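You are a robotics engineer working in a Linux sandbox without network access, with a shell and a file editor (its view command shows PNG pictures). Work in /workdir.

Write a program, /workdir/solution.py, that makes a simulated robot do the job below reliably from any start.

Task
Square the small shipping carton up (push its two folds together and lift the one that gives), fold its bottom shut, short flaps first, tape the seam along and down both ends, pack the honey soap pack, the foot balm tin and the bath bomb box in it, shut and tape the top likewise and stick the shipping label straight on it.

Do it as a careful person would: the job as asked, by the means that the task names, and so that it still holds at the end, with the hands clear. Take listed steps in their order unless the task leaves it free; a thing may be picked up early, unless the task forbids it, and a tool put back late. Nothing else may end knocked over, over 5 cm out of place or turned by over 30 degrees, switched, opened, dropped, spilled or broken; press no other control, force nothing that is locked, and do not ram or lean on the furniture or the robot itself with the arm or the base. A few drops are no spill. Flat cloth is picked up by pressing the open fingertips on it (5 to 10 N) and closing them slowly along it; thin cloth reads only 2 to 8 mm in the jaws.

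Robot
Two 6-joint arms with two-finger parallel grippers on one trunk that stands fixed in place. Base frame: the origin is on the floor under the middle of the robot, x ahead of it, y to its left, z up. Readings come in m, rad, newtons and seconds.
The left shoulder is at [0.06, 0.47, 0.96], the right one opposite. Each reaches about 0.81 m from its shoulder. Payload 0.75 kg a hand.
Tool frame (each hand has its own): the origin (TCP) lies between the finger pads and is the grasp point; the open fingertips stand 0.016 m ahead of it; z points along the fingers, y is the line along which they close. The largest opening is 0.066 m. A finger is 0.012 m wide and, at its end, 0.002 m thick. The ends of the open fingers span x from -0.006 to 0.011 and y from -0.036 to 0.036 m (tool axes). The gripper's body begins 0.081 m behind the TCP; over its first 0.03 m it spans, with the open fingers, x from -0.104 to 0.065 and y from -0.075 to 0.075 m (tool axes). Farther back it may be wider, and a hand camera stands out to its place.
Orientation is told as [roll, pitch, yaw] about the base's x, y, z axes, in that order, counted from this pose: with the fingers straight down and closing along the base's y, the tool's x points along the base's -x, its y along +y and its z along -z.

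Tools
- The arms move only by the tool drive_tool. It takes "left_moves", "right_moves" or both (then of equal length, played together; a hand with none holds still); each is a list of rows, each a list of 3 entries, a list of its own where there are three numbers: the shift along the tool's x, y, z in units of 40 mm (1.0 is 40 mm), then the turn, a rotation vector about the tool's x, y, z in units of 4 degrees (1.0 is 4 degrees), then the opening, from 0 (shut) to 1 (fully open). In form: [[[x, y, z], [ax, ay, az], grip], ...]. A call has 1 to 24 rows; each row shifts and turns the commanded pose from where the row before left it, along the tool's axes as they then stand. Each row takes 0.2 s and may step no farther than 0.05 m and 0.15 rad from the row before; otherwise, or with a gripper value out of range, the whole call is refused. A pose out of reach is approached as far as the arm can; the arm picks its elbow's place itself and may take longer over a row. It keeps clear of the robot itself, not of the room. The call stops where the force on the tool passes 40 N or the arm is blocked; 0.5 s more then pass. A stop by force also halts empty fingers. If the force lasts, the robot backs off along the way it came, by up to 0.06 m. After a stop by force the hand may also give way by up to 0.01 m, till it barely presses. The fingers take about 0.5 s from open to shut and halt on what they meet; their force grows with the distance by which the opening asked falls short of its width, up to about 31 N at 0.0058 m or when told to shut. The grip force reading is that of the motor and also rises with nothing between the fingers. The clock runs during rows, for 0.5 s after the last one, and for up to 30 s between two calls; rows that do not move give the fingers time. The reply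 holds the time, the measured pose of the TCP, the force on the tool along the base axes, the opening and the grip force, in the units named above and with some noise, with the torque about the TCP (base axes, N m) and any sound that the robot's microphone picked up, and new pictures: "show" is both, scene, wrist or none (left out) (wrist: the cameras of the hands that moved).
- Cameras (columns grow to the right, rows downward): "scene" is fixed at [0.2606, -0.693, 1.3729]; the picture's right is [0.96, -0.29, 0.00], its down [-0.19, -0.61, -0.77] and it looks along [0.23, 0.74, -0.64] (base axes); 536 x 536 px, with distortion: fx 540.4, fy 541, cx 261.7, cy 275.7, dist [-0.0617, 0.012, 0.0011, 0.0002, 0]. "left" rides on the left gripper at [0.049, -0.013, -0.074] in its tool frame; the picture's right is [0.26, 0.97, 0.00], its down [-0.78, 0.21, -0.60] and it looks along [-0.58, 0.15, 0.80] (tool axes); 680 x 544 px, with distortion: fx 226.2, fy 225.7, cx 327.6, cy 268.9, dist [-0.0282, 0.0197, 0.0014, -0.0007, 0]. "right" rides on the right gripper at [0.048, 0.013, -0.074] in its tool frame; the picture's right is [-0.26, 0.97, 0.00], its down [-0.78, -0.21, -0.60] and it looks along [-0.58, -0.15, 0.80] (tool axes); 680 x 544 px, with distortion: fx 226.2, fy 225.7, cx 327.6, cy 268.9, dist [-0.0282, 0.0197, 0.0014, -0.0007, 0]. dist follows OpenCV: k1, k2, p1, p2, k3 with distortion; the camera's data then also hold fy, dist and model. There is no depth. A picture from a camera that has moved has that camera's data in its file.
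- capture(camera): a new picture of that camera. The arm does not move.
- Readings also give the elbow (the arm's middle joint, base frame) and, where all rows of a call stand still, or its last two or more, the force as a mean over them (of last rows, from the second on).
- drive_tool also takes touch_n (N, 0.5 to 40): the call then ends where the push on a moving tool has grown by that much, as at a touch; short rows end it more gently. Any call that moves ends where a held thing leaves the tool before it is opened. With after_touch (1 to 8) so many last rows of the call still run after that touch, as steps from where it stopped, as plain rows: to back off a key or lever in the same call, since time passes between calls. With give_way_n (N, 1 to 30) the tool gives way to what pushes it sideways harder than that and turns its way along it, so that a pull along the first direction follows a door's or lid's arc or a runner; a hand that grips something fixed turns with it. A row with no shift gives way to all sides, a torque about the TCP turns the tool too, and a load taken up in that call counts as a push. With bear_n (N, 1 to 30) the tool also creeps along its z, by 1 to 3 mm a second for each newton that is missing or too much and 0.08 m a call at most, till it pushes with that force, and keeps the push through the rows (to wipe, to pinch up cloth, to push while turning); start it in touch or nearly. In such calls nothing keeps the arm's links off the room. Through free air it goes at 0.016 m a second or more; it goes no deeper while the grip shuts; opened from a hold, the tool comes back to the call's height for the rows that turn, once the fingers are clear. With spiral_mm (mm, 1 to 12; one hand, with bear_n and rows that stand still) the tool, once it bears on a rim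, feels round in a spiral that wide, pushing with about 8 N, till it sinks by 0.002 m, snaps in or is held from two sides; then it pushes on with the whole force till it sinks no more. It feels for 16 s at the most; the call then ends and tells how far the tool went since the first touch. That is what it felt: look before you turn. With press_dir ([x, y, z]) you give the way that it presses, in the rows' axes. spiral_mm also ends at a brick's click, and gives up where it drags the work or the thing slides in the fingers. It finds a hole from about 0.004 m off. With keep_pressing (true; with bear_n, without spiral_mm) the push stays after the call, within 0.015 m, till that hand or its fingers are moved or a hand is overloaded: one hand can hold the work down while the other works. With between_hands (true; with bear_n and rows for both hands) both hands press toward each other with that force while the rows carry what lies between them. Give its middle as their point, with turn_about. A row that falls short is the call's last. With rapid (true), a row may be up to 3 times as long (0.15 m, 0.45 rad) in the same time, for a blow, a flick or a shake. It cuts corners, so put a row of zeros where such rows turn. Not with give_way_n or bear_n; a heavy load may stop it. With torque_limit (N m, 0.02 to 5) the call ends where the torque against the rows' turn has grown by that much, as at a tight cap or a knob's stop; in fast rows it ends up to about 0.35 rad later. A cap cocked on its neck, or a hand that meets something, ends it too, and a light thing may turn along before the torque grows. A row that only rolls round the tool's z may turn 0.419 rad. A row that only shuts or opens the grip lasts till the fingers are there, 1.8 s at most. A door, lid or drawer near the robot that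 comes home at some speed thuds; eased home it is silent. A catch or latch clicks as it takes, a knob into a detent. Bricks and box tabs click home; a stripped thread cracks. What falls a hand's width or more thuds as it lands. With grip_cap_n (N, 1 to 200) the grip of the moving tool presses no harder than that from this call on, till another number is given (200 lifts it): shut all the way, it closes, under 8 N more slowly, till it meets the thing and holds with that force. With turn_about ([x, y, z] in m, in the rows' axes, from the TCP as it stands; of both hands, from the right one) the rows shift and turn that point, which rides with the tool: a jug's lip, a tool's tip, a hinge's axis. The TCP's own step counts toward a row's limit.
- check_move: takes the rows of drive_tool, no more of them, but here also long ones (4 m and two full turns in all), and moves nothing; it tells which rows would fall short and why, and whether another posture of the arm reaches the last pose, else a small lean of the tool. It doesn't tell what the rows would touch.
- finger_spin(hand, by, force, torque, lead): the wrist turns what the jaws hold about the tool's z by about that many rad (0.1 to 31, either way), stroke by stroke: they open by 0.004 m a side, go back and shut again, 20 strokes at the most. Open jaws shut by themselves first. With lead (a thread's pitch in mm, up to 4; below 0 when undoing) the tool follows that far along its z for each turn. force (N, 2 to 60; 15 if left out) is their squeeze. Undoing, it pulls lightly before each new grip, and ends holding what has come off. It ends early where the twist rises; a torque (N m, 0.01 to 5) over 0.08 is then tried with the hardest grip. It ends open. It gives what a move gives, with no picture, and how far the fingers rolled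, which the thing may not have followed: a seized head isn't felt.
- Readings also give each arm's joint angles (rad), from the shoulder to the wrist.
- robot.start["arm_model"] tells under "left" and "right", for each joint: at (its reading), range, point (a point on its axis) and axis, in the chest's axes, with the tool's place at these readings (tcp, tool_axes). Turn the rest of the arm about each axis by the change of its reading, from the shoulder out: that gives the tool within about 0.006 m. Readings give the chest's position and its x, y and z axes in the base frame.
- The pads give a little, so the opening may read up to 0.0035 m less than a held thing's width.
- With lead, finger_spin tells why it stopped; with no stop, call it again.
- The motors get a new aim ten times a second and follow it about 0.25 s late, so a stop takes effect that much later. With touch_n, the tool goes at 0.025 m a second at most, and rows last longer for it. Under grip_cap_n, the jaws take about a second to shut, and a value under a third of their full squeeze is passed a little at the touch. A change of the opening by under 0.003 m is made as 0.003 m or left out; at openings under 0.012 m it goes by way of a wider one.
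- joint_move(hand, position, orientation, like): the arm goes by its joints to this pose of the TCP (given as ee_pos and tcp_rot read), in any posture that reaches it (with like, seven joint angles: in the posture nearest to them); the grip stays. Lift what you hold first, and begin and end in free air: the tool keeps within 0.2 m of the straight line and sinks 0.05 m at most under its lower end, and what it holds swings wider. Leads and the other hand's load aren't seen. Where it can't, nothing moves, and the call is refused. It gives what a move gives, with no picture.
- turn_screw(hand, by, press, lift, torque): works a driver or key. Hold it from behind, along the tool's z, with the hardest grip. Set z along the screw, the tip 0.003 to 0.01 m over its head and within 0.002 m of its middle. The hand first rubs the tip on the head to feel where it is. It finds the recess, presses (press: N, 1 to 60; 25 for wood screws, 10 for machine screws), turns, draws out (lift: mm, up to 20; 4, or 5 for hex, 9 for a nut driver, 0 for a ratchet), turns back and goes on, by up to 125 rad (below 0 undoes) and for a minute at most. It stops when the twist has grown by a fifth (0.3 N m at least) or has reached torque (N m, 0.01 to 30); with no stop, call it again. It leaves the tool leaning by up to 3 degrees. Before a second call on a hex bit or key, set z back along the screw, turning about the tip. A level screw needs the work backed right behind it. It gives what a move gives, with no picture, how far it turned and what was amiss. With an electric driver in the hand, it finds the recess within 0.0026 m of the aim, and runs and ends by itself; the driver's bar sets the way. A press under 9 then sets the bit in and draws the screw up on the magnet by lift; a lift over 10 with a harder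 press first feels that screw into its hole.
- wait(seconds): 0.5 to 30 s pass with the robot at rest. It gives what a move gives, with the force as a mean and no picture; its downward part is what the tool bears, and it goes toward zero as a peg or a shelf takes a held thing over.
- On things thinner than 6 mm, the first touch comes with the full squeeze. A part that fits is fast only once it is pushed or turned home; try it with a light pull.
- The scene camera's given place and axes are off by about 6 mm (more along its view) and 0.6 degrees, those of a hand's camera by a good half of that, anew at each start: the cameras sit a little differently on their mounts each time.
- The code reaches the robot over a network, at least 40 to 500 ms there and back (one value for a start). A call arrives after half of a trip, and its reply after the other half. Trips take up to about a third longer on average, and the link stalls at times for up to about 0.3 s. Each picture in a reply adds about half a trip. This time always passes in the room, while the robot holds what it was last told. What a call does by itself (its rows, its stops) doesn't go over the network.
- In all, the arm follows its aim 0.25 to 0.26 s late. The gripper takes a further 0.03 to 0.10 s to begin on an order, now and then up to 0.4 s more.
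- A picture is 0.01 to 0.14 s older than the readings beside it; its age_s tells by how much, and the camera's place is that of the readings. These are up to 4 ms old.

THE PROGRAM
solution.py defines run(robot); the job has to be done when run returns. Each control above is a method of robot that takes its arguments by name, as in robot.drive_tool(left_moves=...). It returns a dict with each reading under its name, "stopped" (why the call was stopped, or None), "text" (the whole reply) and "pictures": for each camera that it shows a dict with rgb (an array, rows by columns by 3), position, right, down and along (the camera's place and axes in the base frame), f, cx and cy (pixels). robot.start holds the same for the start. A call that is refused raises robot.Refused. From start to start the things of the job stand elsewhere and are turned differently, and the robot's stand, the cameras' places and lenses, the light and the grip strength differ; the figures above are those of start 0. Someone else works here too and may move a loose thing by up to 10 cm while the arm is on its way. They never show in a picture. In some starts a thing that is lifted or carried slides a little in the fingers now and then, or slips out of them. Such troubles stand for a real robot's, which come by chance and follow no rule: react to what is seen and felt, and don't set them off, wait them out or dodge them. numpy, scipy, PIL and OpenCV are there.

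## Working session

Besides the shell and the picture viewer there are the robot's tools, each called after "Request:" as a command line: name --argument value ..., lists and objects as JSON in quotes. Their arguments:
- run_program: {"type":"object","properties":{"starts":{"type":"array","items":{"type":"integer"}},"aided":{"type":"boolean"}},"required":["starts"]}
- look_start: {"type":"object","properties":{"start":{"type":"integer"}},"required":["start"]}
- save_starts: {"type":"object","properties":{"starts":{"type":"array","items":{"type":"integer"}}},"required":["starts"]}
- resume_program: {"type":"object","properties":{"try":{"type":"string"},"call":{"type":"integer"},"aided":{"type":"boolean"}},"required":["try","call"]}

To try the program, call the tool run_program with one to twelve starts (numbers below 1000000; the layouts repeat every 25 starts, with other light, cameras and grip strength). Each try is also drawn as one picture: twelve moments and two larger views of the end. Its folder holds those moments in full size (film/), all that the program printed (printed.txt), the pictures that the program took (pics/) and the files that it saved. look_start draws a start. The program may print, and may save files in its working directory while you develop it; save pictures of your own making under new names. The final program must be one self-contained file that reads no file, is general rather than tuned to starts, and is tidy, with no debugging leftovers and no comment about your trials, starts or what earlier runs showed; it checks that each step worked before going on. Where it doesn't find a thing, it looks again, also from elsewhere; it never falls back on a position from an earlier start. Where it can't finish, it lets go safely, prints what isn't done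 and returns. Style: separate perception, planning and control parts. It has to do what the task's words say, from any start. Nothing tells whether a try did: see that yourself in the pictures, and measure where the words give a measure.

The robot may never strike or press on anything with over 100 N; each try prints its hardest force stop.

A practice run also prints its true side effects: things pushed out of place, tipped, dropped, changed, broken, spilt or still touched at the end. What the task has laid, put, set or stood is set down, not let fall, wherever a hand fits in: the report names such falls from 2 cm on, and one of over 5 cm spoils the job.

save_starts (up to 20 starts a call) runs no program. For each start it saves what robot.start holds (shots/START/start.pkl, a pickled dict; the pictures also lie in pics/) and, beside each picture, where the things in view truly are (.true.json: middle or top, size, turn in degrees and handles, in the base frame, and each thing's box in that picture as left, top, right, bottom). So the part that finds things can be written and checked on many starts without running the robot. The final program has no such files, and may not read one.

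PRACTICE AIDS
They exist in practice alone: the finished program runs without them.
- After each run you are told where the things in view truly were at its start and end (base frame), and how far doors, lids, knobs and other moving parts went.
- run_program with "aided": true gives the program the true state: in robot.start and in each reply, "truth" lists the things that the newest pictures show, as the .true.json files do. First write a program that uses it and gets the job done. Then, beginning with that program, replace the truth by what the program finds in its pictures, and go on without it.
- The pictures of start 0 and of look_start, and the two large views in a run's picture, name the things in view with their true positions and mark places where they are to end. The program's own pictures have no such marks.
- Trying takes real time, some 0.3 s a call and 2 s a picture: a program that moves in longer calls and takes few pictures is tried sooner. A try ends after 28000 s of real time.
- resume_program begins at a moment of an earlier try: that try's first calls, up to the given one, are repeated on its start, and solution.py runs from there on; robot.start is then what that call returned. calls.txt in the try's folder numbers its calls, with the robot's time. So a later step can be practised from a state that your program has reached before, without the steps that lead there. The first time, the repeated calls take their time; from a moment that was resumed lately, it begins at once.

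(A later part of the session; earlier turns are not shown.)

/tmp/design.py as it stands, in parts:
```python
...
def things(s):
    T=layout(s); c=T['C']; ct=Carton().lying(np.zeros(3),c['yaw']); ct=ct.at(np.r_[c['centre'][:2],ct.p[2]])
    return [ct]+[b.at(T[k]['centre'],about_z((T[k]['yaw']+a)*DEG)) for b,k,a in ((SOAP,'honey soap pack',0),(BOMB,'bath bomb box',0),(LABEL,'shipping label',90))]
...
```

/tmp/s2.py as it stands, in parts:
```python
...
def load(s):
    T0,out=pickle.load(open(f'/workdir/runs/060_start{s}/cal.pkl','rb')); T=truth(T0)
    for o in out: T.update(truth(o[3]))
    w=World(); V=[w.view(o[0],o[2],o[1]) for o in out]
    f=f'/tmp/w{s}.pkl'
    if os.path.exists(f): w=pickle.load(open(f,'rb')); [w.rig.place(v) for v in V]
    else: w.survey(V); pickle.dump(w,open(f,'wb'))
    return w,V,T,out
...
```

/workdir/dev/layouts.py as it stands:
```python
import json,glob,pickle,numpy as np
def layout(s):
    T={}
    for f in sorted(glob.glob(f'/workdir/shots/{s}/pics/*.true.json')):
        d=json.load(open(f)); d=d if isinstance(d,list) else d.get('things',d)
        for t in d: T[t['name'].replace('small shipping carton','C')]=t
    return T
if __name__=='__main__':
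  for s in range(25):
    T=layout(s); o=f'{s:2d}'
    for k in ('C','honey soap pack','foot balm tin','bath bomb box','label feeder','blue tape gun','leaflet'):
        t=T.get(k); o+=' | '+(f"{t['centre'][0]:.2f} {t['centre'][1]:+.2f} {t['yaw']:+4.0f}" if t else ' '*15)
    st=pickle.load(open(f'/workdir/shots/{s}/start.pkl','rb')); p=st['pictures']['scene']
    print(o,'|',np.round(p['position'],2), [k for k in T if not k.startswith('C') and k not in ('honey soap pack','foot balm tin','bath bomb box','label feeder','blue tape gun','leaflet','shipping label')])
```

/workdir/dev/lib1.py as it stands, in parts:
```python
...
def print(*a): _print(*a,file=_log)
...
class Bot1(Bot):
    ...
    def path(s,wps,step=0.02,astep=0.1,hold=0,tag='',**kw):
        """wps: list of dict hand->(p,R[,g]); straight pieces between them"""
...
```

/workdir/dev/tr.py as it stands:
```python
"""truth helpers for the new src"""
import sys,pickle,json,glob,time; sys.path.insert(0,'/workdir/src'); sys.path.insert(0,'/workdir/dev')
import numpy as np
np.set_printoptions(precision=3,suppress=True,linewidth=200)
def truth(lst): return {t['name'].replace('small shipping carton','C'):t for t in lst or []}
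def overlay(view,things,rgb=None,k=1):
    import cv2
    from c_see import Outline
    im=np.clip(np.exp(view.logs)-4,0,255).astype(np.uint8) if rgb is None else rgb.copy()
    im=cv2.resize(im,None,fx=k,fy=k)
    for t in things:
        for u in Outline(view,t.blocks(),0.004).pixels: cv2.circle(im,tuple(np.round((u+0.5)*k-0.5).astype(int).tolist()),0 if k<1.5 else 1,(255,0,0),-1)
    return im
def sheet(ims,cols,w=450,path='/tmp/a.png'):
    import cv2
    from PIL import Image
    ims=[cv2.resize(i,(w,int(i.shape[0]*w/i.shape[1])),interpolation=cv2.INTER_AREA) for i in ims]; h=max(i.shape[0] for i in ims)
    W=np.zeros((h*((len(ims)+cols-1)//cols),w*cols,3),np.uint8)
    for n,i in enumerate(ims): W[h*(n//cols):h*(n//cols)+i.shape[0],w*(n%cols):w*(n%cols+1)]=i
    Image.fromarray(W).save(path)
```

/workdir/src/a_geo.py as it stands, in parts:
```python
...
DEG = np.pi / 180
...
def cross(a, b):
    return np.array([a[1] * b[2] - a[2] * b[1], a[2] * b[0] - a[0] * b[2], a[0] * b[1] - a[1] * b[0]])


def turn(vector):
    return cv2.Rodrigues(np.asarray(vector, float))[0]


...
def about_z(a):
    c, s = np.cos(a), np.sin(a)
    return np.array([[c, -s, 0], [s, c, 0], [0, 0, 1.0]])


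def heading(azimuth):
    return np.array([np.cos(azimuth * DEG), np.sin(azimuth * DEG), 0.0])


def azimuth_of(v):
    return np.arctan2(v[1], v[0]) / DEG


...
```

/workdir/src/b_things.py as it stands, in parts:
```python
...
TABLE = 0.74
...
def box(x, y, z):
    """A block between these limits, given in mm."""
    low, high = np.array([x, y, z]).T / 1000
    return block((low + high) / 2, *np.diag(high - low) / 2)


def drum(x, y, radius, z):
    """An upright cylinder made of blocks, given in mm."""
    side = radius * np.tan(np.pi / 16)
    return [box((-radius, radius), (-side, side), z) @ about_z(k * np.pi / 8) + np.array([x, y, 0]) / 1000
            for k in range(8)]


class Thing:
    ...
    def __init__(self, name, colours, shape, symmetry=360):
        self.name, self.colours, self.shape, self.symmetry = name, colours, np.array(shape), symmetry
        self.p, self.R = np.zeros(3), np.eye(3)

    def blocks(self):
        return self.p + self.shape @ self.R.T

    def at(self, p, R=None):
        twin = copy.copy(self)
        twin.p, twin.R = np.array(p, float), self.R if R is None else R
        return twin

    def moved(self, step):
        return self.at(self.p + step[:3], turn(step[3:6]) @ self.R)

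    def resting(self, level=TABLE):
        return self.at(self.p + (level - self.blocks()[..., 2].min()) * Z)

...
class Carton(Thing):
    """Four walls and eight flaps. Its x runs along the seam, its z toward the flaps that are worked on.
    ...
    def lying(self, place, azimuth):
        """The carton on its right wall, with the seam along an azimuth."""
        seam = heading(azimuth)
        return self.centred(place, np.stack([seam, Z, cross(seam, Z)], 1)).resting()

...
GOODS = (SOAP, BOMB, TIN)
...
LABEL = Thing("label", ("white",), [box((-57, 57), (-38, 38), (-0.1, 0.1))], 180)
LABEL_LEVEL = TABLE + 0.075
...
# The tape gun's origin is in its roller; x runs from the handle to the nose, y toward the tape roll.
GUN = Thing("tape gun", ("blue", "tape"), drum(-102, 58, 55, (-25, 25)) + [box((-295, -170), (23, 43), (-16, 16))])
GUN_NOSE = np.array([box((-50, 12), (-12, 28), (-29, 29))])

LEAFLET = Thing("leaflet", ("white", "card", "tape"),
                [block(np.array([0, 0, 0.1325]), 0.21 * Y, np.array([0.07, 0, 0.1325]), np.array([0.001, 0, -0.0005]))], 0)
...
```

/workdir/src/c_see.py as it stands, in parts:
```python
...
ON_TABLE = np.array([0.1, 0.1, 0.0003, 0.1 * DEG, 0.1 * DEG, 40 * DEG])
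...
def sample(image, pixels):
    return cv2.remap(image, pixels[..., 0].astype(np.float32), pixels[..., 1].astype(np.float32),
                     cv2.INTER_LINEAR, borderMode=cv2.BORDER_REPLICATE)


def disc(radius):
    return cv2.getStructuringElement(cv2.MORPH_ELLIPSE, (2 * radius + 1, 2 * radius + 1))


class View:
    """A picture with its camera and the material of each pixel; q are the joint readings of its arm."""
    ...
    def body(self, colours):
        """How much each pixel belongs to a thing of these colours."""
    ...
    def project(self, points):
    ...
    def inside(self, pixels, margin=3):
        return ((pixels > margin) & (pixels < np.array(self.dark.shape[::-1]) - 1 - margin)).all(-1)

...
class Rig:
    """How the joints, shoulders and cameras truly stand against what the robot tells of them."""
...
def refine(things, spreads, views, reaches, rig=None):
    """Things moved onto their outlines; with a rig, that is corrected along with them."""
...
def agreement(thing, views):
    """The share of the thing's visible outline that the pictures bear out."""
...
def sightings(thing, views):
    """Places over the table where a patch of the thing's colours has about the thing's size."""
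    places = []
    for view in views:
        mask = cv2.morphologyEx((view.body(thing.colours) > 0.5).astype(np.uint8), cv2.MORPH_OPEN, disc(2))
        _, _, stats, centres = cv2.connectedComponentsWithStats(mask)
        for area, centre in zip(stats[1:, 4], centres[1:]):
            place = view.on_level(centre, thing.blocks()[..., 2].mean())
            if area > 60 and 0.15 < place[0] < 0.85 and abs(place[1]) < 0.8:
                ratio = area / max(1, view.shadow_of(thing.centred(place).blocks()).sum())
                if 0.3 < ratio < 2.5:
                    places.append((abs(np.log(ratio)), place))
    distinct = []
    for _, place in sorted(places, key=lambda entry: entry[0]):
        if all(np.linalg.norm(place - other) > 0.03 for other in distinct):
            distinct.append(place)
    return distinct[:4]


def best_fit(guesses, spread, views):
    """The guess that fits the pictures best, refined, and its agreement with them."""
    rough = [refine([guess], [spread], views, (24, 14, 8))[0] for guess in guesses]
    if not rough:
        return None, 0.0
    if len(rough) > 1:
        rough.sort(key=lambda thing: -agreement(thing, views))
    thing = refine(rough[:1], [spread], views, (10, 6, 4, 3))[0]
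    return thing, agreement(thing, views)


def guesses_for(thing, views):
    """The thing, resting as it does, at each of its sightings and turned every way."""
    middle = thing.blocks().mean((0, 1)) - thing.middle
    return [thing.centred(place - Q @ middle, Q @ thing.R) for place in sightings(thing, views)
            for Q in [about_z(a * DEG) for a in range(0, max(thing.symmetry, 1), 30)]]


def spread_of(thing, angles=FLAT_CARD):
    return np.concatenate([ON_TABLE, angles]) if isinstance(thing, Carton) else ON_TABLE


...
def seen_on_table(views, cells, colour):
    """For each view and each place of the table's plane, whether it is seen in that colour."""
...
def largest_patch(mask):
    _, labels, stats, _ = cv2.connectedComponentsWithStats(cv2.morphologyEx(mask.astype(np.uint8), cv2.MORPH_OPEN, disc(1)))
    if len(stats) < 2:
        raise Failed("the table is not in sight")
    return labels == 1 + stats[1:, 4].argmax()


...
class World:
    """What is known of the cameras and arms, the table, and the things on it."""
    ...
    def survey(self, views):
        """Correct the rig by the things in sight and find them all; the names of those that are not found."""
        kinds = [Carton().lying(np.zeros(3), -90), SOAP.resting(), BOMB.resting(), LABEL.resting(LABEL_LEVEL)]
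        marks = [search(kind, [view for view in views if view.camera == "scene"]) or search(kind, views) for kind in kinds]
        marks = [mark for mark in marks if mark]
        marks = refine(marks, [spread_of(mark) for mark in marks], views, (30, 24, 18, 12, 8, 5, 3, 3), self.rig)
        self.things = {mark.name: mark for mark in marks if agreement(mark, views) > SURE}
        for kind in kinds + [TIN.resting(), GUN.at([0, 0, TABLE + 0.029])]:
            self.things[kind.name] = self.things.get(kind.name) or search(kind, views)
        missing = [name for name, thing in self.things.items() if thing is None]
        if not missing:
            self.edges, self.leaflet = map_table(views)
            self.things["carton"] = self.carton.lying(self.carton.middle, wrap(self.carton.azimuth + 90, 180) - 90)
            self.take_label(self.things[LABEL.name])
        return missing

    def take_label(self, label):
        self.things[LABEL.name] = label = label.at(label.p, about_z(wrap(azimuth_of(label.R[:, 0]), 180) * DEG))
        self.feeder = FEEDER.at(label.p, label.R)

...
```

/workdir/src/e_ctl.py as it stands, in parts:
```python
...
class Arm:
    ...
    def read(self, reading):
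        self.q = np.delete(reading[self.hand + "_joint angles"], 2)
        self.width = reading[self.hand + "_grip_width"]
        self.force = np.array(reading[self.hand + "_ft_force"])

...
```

```bash
cd /workdir; python3 - <<'E'
s=open('src/b_things.py').read()
s=s.replace('''drum(-102, 58, 55, (-25, 25)) + [box((-295, -170), (23, 43), (-16, 16))])
GUN_NOSE = np.array([box((-50, 12), (-12, 28), (-29, 29))])''','''drum(-107, 58, 50, (-24, 16)) + [box((-295, -169), (23, 42), (-15, 14))])
GUN_BULK = np.array([box((-55, 12), (-12, 30), (-29, 29)), box((-175, -55), (-5, 108), (-29, 22)),
                     box((-295, -169), (23, 42), (-15, 14))])''')
s=s.replace('''        self.p, self.R = np.zeros(3), np.eye(3)

    def blocks(self):
        return self.p + self.shape @ self.R.T
''','''        self.p, self.R = np.zeros(3), np.eye(3)
        self.step_axes = np.eye(3)

    def blocks(self):
        return self.p + self.shape @ self.R.T

    def bulk(self):
        """The space that the thing takes, which may be more than its coloured parts."""
        return self.p + GUN_BULK @ self.R.T if self.name == GUN.name else self.blocks()
''')
s=s.replace("return self.at(self.p + step[:3], turn(step[3:6]) @ self.R)","return self.at(self.p + self.step_axes @ step[:3], turn(self.step_axes @ step[3:6]) @ self.R)")
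s=s.replace("(level - self.blocks()[..., 2].min())","(level - self.bulk()[..., 2].min())")
open('src/b_things.py','w').write(s)

s=open('src/c_see.py').read()
a=s.index('    distinct = []'); b=s.index('def guesses_for')
s=s[:a]+'''    distinct = []
    for _, place in sorted(places, key=lambda one: one[0] - sum(np.linalg.norm(one[1] - p) < 0.03 for _, p in places)):
        if all(np.linalg.norm(place - other) > 0.03 for other in distinct):
            distinct.append(place)
    return distinct[:6]


def overlap(thing, views):
    """How much of the thing falls on its colours in the pictures."""
    blocks = thing.blocks()
    points = (0.75 * blocks + 0.25 * blocks.mean(1, keepdims=True)).reshape(1, -1, 3)
    return sum(sample(view.body(thing.colours), pixels)[view.inside(pixels)].sum()
               for view in views for pixels in [view.project(points)])


def best_fit(guesses, spread, views):
    """The guess that fits the pictures best, refined, and its agreement with them."""
    guesses = sorted(guesses, key=lambda guess: -overlap(guess, views))[:8]
    rough = [refine([guess], [spread], views, (24, 14, 8))[0] for guess in guesses]
    if not rough:
        return None, 0.0
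    if len(rough) > 1:
        rough.sort(key=lambda thing: -agreement(thing, views))
    thing = refine(rough[:1], [spread], views, (10, 6, 4, 3))[0]
    return thing, agreement(thing, views)


'''+s[b:]
s=s.replace("range(0, max(thing.symmetry, 1), 30)","range(0, max(thing.symmetry, 1), 15)")
s=s.replace("GUN.at([0, 0, TABLE + 0.029])","GUN.resting()")
open('src/c_see.py','w').write(s)
E
python3 /tmp/s1.py | cut -c1-250
cat > dev/worlds.py <<'E'
"""approximate true worlds of the 25 layouts, for planning tests"""
import sys,os; sys.path.insert(0,'/workdir/dev')
from tr import *
from c_see import *
from layouts import layout
GUNS={0:(.593,-.473,-11),1:(.478,-.603,5),2:(.479,-.553,5),5:(.452,-.631,-1),9:(.563,-.517,-4),11:(.496,-.566,20),18:(.493,-.626,-2),22:(.411,-.633,22)}
def measure(s):
    st=pickle.load(open(f'/workdir/shots/{s}/start.pkl','rb')); T=layout(s)
    v=Rig().place(View('scene',st['pictures']['scene']))
    cells=np.stack(np.meshgrid(np.arange(0.1,1.0,0.01),np.arange(-1.0,0.8,0.01),[TABLE]),-1)[:,:,0]
    t=cv2.morphologyEx(seen_on_table([v],cells,'table')[0].astype(np.uint8),cv2.MORPH_OPEN,disc(1))>0
    P=cells[t]; edge=np.percentile(P[np.abs(P[:,1]+0.1)<0.35][:,0],0.5); left=np.percentile(P[:,1],99.7)
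    if 'leaflet' in T: c=T['leaflet']['centre']; leaf=(c[0]-0.024,c[1],T['leaflet']['yaw']+90)
    else:
        W=cells[largest_patch(seen_on_table([v],cells,'white')[0]&(cells[...,0]<edge+0.6)&(cells[...,0]>edge+0.25)&(np.abs(cells[...,1]+0.25)<0.45))]
        foot=W[W[:,0]<W[:,0].min()+0.08]
        l=refine([LEAFLET.at([foot[:,0].mean()+0.03,foot[:,1].mean(),TABLE])],[ON_TABLE/(2,2,1,1,1,4)],[v],(24,14,8,5))[0]; leaf=(l.p[0],l.p[1],azimuth_of(l.R[:,0]))
    g=T.get('blue tape gun'); gun=(g['centre'][0],g['centre'][1],g['yaw']) if g else GUNS.get(s,(edge+0.25,-0.57,0))
    i=T['C inside']; d=heading(i['yaw']); c=np.array(i['top'])+0.0445*cross(Z,d)
    return dict(edge=edge,left=left,leaf=leaf,gun=gun,carton=(c[0],c[1],i['yaw']),label=(*T['shipping label']['centre'][:2],T['shipping label']['yaw']+90),goods={k.name:(*T[k.name]['centre'][:2],T[k.name]['yaw']) for k in GOODS})
F='/workdir/dev/worlds.pkl'
if not os.path.exists(F): pickle.dump([measure(s) for s in range(25)],open(F,'wb'))
DATA=pickle.load(open(F,'rb'))
def world(s):
    m=DATA[s%25]; w=World()
    w.edges=np.array([[-1,0,m['edge']],[0,1,-m['left']],[0,-1,-0.85],[1,0,-m['edge']-0.6]])
    def at(t,v): return t.at([v[0],v[1],0],about_z(v[2]*DEG)).resting()
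    w.leaflet=at(LEAFLET,m['leaf']); c=Carton().lying(np.zeros(3),m['carton'][2]); w.things['carton']=c.at([*m['carton'][:2],c.p[2]])
    for k in GOODS: w.things[k.name]=at(k,m['goods'][k.name])
    g=at(GUN,m['gun']); w.things[GUN.name]=g.at(g.p-g.R@[-.1415,.0505,0]); w.take_label(at(LABEL,m['label']).resting(LABEL_LEVEL))
    return w
if __name__=='__main__':
    for s,m in enumerate(DATA): print(s,'edge %.2f left %.2f'%(m['edge'],m['left']),'leaf',np.round(m['leaf'],2),'label',np.round(m['label'],2),'gun',np.round(m['gun'],2))
E
python3 dev/worlds.py
```

```text
ns/060_start11 ['tape gun'] 6.4s [[-0.3, -0.2, 0.2, 3.4, -2.3, 2.0], [-0.4, -0.3, -0.6, -0.6, 4.3, 5.1]]
    carton [-4. -5.] -0 q0.92 honey  [ 1. -3.] -0 q0.89 bath b [ 0. -5.] -1 q0.91 foot b [-1. -6.] 10 q0.82 label [-0. -7.] -1 q0.79
ns/060_start18 ['tape gun'] 5.9s [[-0.1, -0.2, -0.1, -0.3, 1.8, -2.1], [0.6, 0.1, 0.1, -0.6, -0.9, 1.2]]
    carton [-3.  0.] 1 q0.96 honey  [-4.  2.] 0 q0.94 bath b [-4.  2.] 0 q0.92 foot b [-4.  1.] -40 q0.76 label [-4.  3.] 0 q0.83
ns/060_start23 [] 4.9s [[-0.6, -0.3, 0.1, 3.0, -0.8, 3.9], [-0.9, 0.1, -0.2, 2.8, -1.4, -0.5]]
    carton [ 0. -0.] 1 q0.95 honey  [2. 1.] 0 q0.88 bath b [2. 0.] 0 q0.96 foot b [ 2. -0.] 30 q0.82 label [ 0. -0.] -0 q0.89 tape g [68.  2.] -45 q0.52
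   leaflet [ 0.702 -0.307  0.74 ] 0.0 [0.726, -0.307, 0.873] -89.0 edge x at y=-.4,0,.3 [np.float64(0.18), np.float64(0.18), np.float64(0.2)] left 0.4
uns/060_start9 ['tape gun'] 5.9s [[-0.1, 0.1, 0.1, 1.2, -1.9, 3.9], [1.0, 0.0, -0.3, -3.8, -0.9, -1.2]]
    carton [ 8. -5.] -0 q0.97 honey  [ 9. -4.] 0 q0.99 bath b [ 8. -5.] -0 q0.96 foot b [ 8. -4.] -10 q0.86 label [ 7. -5.] 0 q0.78
0 edge 0.33 left 0.79 leaf [ 0.78 -0.06 -3.18] label [ 0.62  0.24 -8.  ] gun [  0.59  -0.47 -11.  ]
1 edge 0.28 left 0.69 leaf [ 0.8  -0.29 -0.39] label [0.58 0.08 0.  ] gun [ 0.48 -0.6   5.  ]
2 edge 0.27 left 0.48 leaf [ 0.8  -0.22 -0.39] label [0.58 0.12 0.  ] gun [ 0.48 -0.55  5.  ]
3 edge 0.28 left 0.49 leaf [ 0.78 -0.29  5.  ] label [ 0.64  0.1  27.  ] gun [ 0.51 -0.56 -4.  ]
4 edge 0.34 left 0.43 leaf [ 0.84 -0.4  -1.01] label [  0.56   0.11 -12.  ] gun [ 0.55 -0.6   5.  ]
5 edge 0.23 left 0.38 leaf [ 0.73 -0.43 -7.  ] label [  0.57   0.05 -17.  ] gun [ 0.45 -0.63 -1.  ]
6 edge 0.27 left 0.30 leaf [ 0.78 -0.38  7.  ] label [ 0.6   0.06 -9.  ] gun [ 0.49 -0.59 -2.  ]
7 edge 0.27 left 0.41 leaf [ 0.8  -0.24 -8.73] label [0.57 0.09 3.  ] gun [  0.5   -0.56 -12.  ]
8 edge 0.29 left 0.34 leaf [ 0.76 -0.16 15.25] label [0.58 0.12 3.  ] gun [ 0.61 -0.62  4.  ]
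9 edge 0.33 left 0.47 leaf [ 0.81 -0.19 -6.98] label [ 0.6   0.08 22.  ] gun [ 0.56 -0.52 -4.  ]
10 edge 0.18 left 0.38 leaf [ 0.68 -0.28 -0.36] label [ 0.5   0.05 -3.  ] gun [ 0.42 -0.63  7.  ]
11 edge 0.20 left 0.48 leaf [ 0.64 -0.22 -1.  ] label [0.54 0.13 3.  ] gun [ 0.5  -0.57 20.  ]
12 edge 0.29 left 0.69 leaf [ 0.81 -0.22  0.41] label [0.58 0.12 0.  ] gun [ 0.54 -0.57  0.  ]
13 edge 0.27 left 0.48 leaf [ 0.66 -0.2   0.  ] label [ 0.54  0.21 -3.  ] gun [ 0.52 -0.57  0.  ]
14 edge 0.23 left 0.41 leaf [ 0.7  -0.23  0.43] label [ 0.55  0.1  18.  ] gun [ 0.49 -0.54  5.  ]
15 edge 0.29 left 0.34 leaf [ 0.8  -0.23  0.  ] label [0.58 0.12 0.  ] gun [ 0.54 -0.57  0.  ]
16 edge 0.28 left 0.44 leaf [ 0.83 -0.22 -2.95] label [  0.56   0.2  -36.  ] gun [ 0.5  -0.48 20.  ]
17 edge 0.24 left 0.47 leaf [ 0.72 -0.07  1.  ] label [ 0.53  0.17 -1.  ] gun [ 0.49 -0.57  0.  ]
18 edge 0.28 left 0.37 leaf [ 0.82 -0.24  0.68] label [  0.57  -0.02 -11.  ] gun [ 0.49 -0.63 -2.  ]
19 edge 0.23 left 0.46 leaf [ 0.75 -0.22 -6.  ] label [  0.54   0.06 -14.  ] gun [ 0.48 -0.57  0.  ]
20 edge 0.34 left 0.45 leaf [ 0.88 -0.19 -3.34] label [ 0.64  0.17 -4.  ] gun [ 0.59 -0.57  0.  ]
21 edge 0.37 left 0.55 leaf [ 0.79 -0.12 -8.24] label [ 0.62  0.24 10.  ] gun [ 0.62 -0.57  0.  ]
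22 edge 0.19 left 0.36 leaf [ 0.64 -0.29  1.  ] label [ 0.53  0.   -3.  ] gun [ 0.41 -0.63 22.  ]
23 edge 0.19 left 0.76 leaf [ 0.69 -0.31 -1.28] label [ 0.51 -0.09 13.  ] gun [ 0.44 -0.57  8.  ]
24 edge 0.34 left 0.51 leaf [ 0.86 -0.16  0.26] label [0.64 0.18 0.  ] gun [ 0.59 -0.57  0.  ]
```

```bash
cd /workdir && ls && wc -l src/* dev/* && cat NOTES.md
```

```text
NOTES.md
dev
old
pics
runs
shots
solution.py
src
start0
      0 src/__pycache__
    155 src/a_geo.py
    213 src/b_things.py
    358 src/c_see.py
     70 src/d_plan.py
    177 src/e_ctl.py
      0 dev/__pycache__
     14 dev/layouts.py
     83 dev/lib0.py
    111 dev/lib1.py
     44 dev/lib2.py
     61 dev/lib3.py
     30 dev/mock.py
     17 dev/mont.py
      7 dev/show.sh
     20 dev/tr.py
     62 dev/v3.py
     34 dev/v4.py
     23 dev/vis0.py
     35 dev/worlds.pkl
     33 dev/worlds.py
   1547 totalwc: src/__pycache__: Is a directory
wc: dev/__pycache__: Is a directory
```

```bash
cd /workdir && cat src/a_geo.py src/b_things.py
```

```text
import copy
import itertools

import cv2
import numpy as np
from scipy.spatial import ConvexHull
from scipy.spatial.transform import Rotation

# ======================================================================
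# Geometry and arm kinematics
# ======================================================================

X, Y, Z = np.eye(3)
DEG = np.pi / 180
HANDS = ("left", "right")
SIDE = {"left": -1, "right": 1}
SHOULDER = {"left": np.array([0.06, 0.47, 0.96]), "right": np.array([0.06, -0.47, 0.96])}
JOINT_MIN = np.array([-3.054, -1.815, 0.035, -3.054, -1.832, -3.054])
JOINT_MAX = np.array([3.054, 1.221, 3.106, 3.054, 2.199, 3.054])
UPPER_ARM = np.array([0.0596, 0.0, 0.3])
FOREARM = 0.3
HAND_LENGTH = 0.2
FINGERS_DOWN = np.diag([-1.0, 1.0, -1.0])
TIP = 0.016
OPEN = 0.066


class Failed(Exception):
    """A step of the job could not be done."""


def unit(v):
    v = np.asarray(v, float)
    return v / np.linalg.norm(v)


def cross(a, b):
    return np.array([a[1] * b[2] - a[2] * b[1], a[2] * b[0] - a[0] * b[2], a[0] * b[1] - a[1] * b[0]])


def turn(vector):
    return cv2.Rodrigues(np.asarray(vector, float))[0]


def turn_vector(matrix):
    return Rotation.from_matrix(matrix).as_rotvec()


def about_y(a):
    c, s = np.cos(a), np.sin(a)
    return np.array([[c, 0, s], [0, 1.0, 0], [-s, 0, c]])


def about_z(a):
    c, s = np.cos(a), np.sin(a)
    return np.array([[c, -s, 0], [s, c, 0], [0, 0, 1.0]])


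def heading(azimuth):
    return np.array([np.cos(azimuth * DEG), np.sin(azimuth * DEG), 0.0])


def azimuth_of(v):
    return np.arctan2(v[1], v[0]) / DEG


def wrap(angle, period=360.0):
    return (angle + period / 2) % period - period / 2


def axes(z, x):
    """Tool axes with the fingers along z and the hand camera toward x."""
    z = unit(z)
    x = unit(x - z * (x @ z))
    return np.stack([x, cross(z, x), z], 1)


def aim(azimuth, elevation, roll=0.0):
    """Tool axes pointing along an azimuth, so many degrees below the horizon."""
    return about_z(azimuth * DEG) @ about_y((90 + elevation) * DEG) @ about_z(roll * DEG)


class Linkage:
    """An arm's kinematics; the errors are those of its joint zeros and of its shoulder's place and tilt."""

    def __init__(self, hand, errors=np.zeros(12)):
        self.side = SIDE[hand]
        self.zero, self.shoulder, self.tilt = errors[:6].copy(), SHOULDER[hand] + errors[6:9], turn(errors[9:12])

    def chain(self, q):
        """Points on the six joint axes, the axes, and the TCP's place and axes."""
        s, q = self.side, q + self.zero
        waist = self.tilt @ about_z(s * q[0])
        forearm = waist @ about_y(q[1] + q[2])
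        rolled = forearm @ about_z(s * q[3])
        pitched = rolled @ about_y(q[4])
        elbow = self.shoulder + waist @ about_y(q[1]) @ UPPER_ARM
        wrist = elbow + FOREARM * forearm[:, 2]
        points = np.array([self.shoulder, self.shoulder, elbow, wrist, wrist, wrist])
        lines = np.array([s * waist[:, 2], waist[:, 1], waist[:, 1], s * forearm[:, 2], rolled[:, 1], s * pitched[:, 2]])
        return points, lines, wrist + HAND_LENGTH * pitched[:, 2], pitched @ about_z(s * q[5])

    def forward(self, q):
        return Pose(*self.chain(q)[2:])

    def postures(self, pose):
        """The joint angles for a pose with the wrist bent either way, within their ranges or not."""
        s, w = self.side, (pose.p - HAND_LENGTH * pose.R[:, 2] - self.shoulder) @ self.tilt
        upper, offset = np.hypot(UPPER_ARM[0], UPPER_ARM[2]), np.arctan2(UPPER_ARM[0], UPPER_ARM[2])
        c = (w @ w - upper ** 2 - FOREARM ** 2) / (2 * upper * FOREARM)
        if abs(c) > 1:
            return []
        bend, waist = np.arccos(c), np.arctan2(w[1], w[0])
        shoulder = (np.arctan2(np.hypot(w[0], w[1]), w[2]) - offset
                    - np.arctan2(FOREARM * np.sin(bend), upper + FOREARM * c))
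        M = (self.tilt @ about_z(waist) @ about_y(shoulder + bend + offset)).T @ pose.R
        return [np.array([s * waist, shoulder, bend + offset, s * np.arctan2(k * M[1, 2], k * M[0, 2]),
                          k * np.arctan2(np.hypot(M[0, 2], M[1, 2]), M[2, 2]),
                          s * np.arctan2(k * M[2, 1], -k * M[2, 0])]) - self.zero for k in (1, -1)]

    def nearest(self, pose, near):
        found = [q for q in self.postures(pose) if (q >= JOINT_MIN).all() and (q <= JOINT_MAX).all()]
        return min(found, key=lambda q: np.abs(q - near).sum()) if found else None


class Pose:
    """An aim for one hand: TCP place and axes, opening (m) and the force it is to push with."""

    def __init__(self, p, R, width=None, push=(0, 0, 0)):
        self.p, self.R = np.array(p, float), np.array(R, float)
        self.width, self.push = width, np.array(push, float)

    def but(self, shift=(0, 0, 0), width=None, push=None):
        return Pose(self.p + shift, self.R, self.width if width is None else width,
                    self.push if push is None else push)

    def back(self, distance):
        return self.but(-distance * self.R[:, 2])

    def turned(self, centre, vector, shift=(0, 0, 0)):
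        Q = turn(vector)
        return Pose(centre + shift + Q @ (self.p - centre), Q @ self.R, self.width, Q @ self.push)

    def toward(self, other, f):
        R = self.R @ turn(turn_vector(self.R.T @ other.R) * f)
        width = self.width if other.width is None else self.width + (other.width - self.width) * f
        return Pose(self.p + (other.p - self.p) * f, R, width, self.push + (other.push - self.push) * f)

    @property
    def tip(self):
        return self.p + TIP * self.R[:, 2]


def tip_at(point, R, width=None, push=(0, 0, 0)):
    return Pose(point - TIP * R[:, 2], R, width, push)
from a_geo import *

# ======================================================================
# The things of the job, as groups of blocks
# ======================================================================

TABLE = 0.74
CARD = 0.0035
LENGTH, WIDTH, FLAP = 0.22, 0.15, 0.076
RIGHT, LEFT, FAR, NEAR = range(4)
HINGE_HEIGHT = np.array([0.0505, 0.0505, 0.047, 0.047])
CORNER_SIGNS = np.array(list(itertools.product((-1.0, 1.0), repeat=3)))
BLOCK_EDGES = np.array([(a, a + bit) for a in range(8) for bit in (1, 2, 4) if not a & bit])


def block(centre, *halves):
    """The eight corners of a block with these half edges."""
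    return centre + CORNER_SIGNS @ np.array(halves)


def box(x, y, z):
    """A block between these limits, given in mm."""
    low, high = np.array([x, y, z]).T / 1000
    return block((low + high) / 2, *np.diag(high - low) / 2)


def drum(x, y, radius, z):
    """An upright cylinder made of blocks, given in mm."""
    side = radius * np.tan(np.pi / 16)
    return [box((-radius, radius), (-side, side), z) @ about_z(k * np.pi / 8) + np.array([x, y, 0]) / 1000
            for k in range(8)]


class Thing:
    """A rigid thing with its place p and axes R."""

    def __init__(self, name, colours, shape, symmetry=360):
        self.name, self.colours, self.shape, self.symmetry = name, colours, np.array(shape), symmetry
        self.p, self.R = np.zeros(3), np.eye(3)
        self.step_axes = np.eye(3)

    def blocks(self):
        return self.p + self.shape @ self.R.T

    def bulk(self):
        """The space that the thing takes, which may be more than its coloured parts."""
        return self.p + GUN_BULK @ self.R.T if self.name == GUN.name else self.blocks()

    def at(self, p, R=None):
        twin = copy.copy(self)
        twin.p, twin.R = np.array(p, float), self.R if R is None else R
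        return twin

    def moved(self, step):
        return self.at(self.p + self.step_axes @ step[:3], turn(self.step_axes @ step[3:6]) @ self.R)

    def resting(self, level=TABLE):
        return self.at(self.p + (level - self.bulk()[..., 2].min()) * Z)

    def carried(self, start, end):
        """The thing after the hand that holds it has gone from one pose to another."""
        Q = end.R @ start.R.T
        return self.at(end.p + Q @ (self.p - start.p), Q @ self.R)

    @property
    def middle(self):
        return self.p

    @property
    def top(self):
        return self.blocks()[..., 2].max()

    def centred(self, place, R=None):
        """The thing with its middle above a place of the table."""
        twin = self.at(self.p, R)
        return twin.at(twin.p + np.append(place[:2] - twin.middle[:2], 0))


class Carton(Thing):
    """Four walls and eight flaps. Its x runs along the seam, its z toward the flaps that are worked on.

    The angles, in degrees, are the fold between the right and the near wall (90: square), the upper
    flaps and the lower flaps (0: in line with their wall, 90: shut).
    """

    def __init__(self):
        super().__init__("carton", ("card", "tape"), [], 180)
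        self.angles = np.array([2.0] + [0.0] * 8)

    def bent(self, index, value):
        twin = copy.copy(self)
        twin.angles = self.angles.copy()
        twin.angles[index] = value
        return twin

    def folded(self, side, angle):
        return self.bent(1 + np.asarray(side), angle)

    def flap(self, side):
        return self.angles[1 + np.asarray(side)]

    def moved(self, step):
        return super().moved(step).bent(slice(None), self.angles + step[6:] / DEG)

    @property
    def fold(self):
        return self.angles[0]

    @property
    def across(self):
        return self.R @ heading(self.fold)

    @property
    def middle(self):
        return self.p + WIDTH / 2 * self.across

    def wall(self, side):
        """The middle of a wall's inner face, the wall's direction and its outward normal."""
        seam, across = self.R[:, 0], self.across
        place, along = ((-WIDTH * across, seam), (WIDTH * across, -seam),
                        (LENGTH * seam, across), (-LENGTH * seam, -across))[side]
        return self.middle + place / 2, along, cross(along, self.R[:, 2])

    def hinge(self, side):
        """The middle of an upper flap's hinge, the hinge's direction and the wall's outward normal."""
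        place, along, out = self.wall(side)
        return place + out * CARD / 2 + HINGE_HEIGHT[side] * self.R[:, 2], along, out

    def blocks(self):
        found = np.empty((3, 4, 8, 3))
        for side in range(4):
            place, along, out = self.wall(side)
            place, half = place + out * CARD / 2, (LENGTH if side < FAR else WIDTH) / 2
            found[0, side] = block(place, along * half, self.R[:, 2] * HINGE_HEIGHT[side], out * CARD / 2)
            for row, up in ((1, self.R[:, 2]), (2, -self.R[:, 2])):
                a = self.angles[4 * row - 3 + side] * DEG
                way = np.cos(a) * up - np.sin(a) * out
                found[row, side] = block(place + HINGE_HEIGHT[side] * up + way * FLAP / 2, along * (half - CARD),
                                         way * FLAP / 2, cross(along, way) * CARD / 2)
        return found.reshape(12, 8, 3)

    def lying(self, place, azimuth):
        """The carton on its right wall, with the seam along an azimuth."""
        seam = heading(azimuth)
        return self.centred(place, np.stack([seam, Z, cross(seam, Z)], 1)).resting()

    def standing(self, place, azimuth):
        return self.centred(place, about_z(azimuth * DEG)).resting()

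    @property
    def azimuth(self):
        return azimuth_of(self.R[:, 0])


SOAP = Thing("honey soap pack", ("yellow",), [box((-39, 39), (-24, 24), (-14, 13))], 180)
BOMB = Thing("bath bomb box", ("purple",), [box((-26, 26), (-26, 26), (-21, 21))], 90)
TIN = Thing("foot balm tin", ("green", "white"), drum(0, 0, 26.5, (-15.5, 15.5)), 0)
GOODS = (SOAP, BOMB, TIN)

# The label's x runs from its free end into the feeder.
LABEL = Thing("label", ("white",), [box((-57, 57), (-38, 38), (-0.1, 0.1))], 180)
LABEL_LEVEL = TABLE + 0.075
FEEDER = Thing("feeder", (), [box((-33, 85), (-60, 60), (-75, 0)), box((-57, 57), (-38, 38), (-1, 1))])

# The tape gun's origin is in its roller; x runs from the handle to the nose, y toward the tape roll.
GUN = Thing("tape gun", ("blue", "tape"), drum(-107, 58, 50, (-24, 16)) + [box((-295, -169), (23, 42), (-15, 14))])
GUN_BULK = np.array([box((-55, 12), (-12, 30), (-29, 29)), box((-175, -55), (-5, 108), (-29, 22)),
                     box((-295, -169), (23, 42), (-15, 14))])

LEAFLET = Thing("leaflet", ("white", "card", "tape"),
                [block(np.array([0, 0, 0.1325]), 0.21 * Y, np.array([0.07, 0, 0.1325]), np.array([0.001, 0, -0.0005]))], 0)

# The robot: a hand's body in tool axes, and the trunk with the arms' pedestals.
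HAND_BODY = np.array([box((-22, 22), (-75, 75), (-90, -65)), box((40, 65), (-25, 25), (-88, -60)),
                      box((-108, -60), (-22, 22), (-125, -78)), box((-60, 40), (-20, 20), (-120, -80)),
                      box((-35, 35), (-35, 35), (-230, -90))])
TRUNK = np.array([box((-200, 172), (-600, 600), (700, 835)), box((-60, 150), (380, 560), (835, 1000)),
                  box((-60, 150), (-560, -380), (835, 1000))])
TABLE_TOP = np.array([box((0, 2000), (-2000, 2000), (0, 1000 * TABLE))])
FINGER = np.array([box((-28, 28), (0, 22), (-65, -30)), box((-19, 19), (0, 13), (-30, -5)),
                   box((-9, 11), (0, 6), (-5, 16))])
NOTHING = np.zeros((0, 8, 3))


def finger_blocks(pose, tips=True):
    finger = (FINGER if tips else FINGER[:2]) + pose.width / 2 * Y
    return pose.p + np.concatenate([finger, finger * (1, -1, 1)]) @ pose.R.T


def body_blocks(linkage, q):
    """The hand's body and the forearm."""
    points, lines, p, R = linkage.chain(q)
    forearm = block((points[2] + points[3]) / 2, (points[3] - points[2]) * 0.55, 0.035 * lines[1],
                    0.035 * cross(lines[1], lines[3]))
    return np.concatenate([p + HAND_BODY @ R.T, forearm[None]])


def arm_blocks(linkage, q, width):
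    return np.concatenate([body_blocks(linkage, q), finger_blocks(linkage.forward(q).but(width=width))])


def clearance(these, those, enough=0.05):
    """The least gap between two groups of blocks, below zero where they overlap."""
    rough = np.maximum(these.min(1)[:, None] - those.max(1), those.min(1) - these.max(1)[:, None]).max(2)
    i, j = np.nonzero(rough < enough)
    if not len(i):
        return enough
    a, b = these[i], those[j]
    edges = np.concatenate([a[:, (4, 2, 1)] - a[:, :1], b[:, (4, 2, 1)] - b[:, :1]], 1)
    normals = np.cross(*(edges[:, k] for k in np.triu_indices(6, 1)))
    apart = np.abs(normals @ (a.mean(1) - b.mean(1))[..., None])[..., 0] - np.abs(normals @ edges.swapaxes(1, 2)).sum(2) / 2
    apart = (apart - 1e-12) / (np.linalg.norm(normals, axis=2) + 1e-12)
    return min(enough, np.maximum(apart.max(1), rough[i, j]).min())
```

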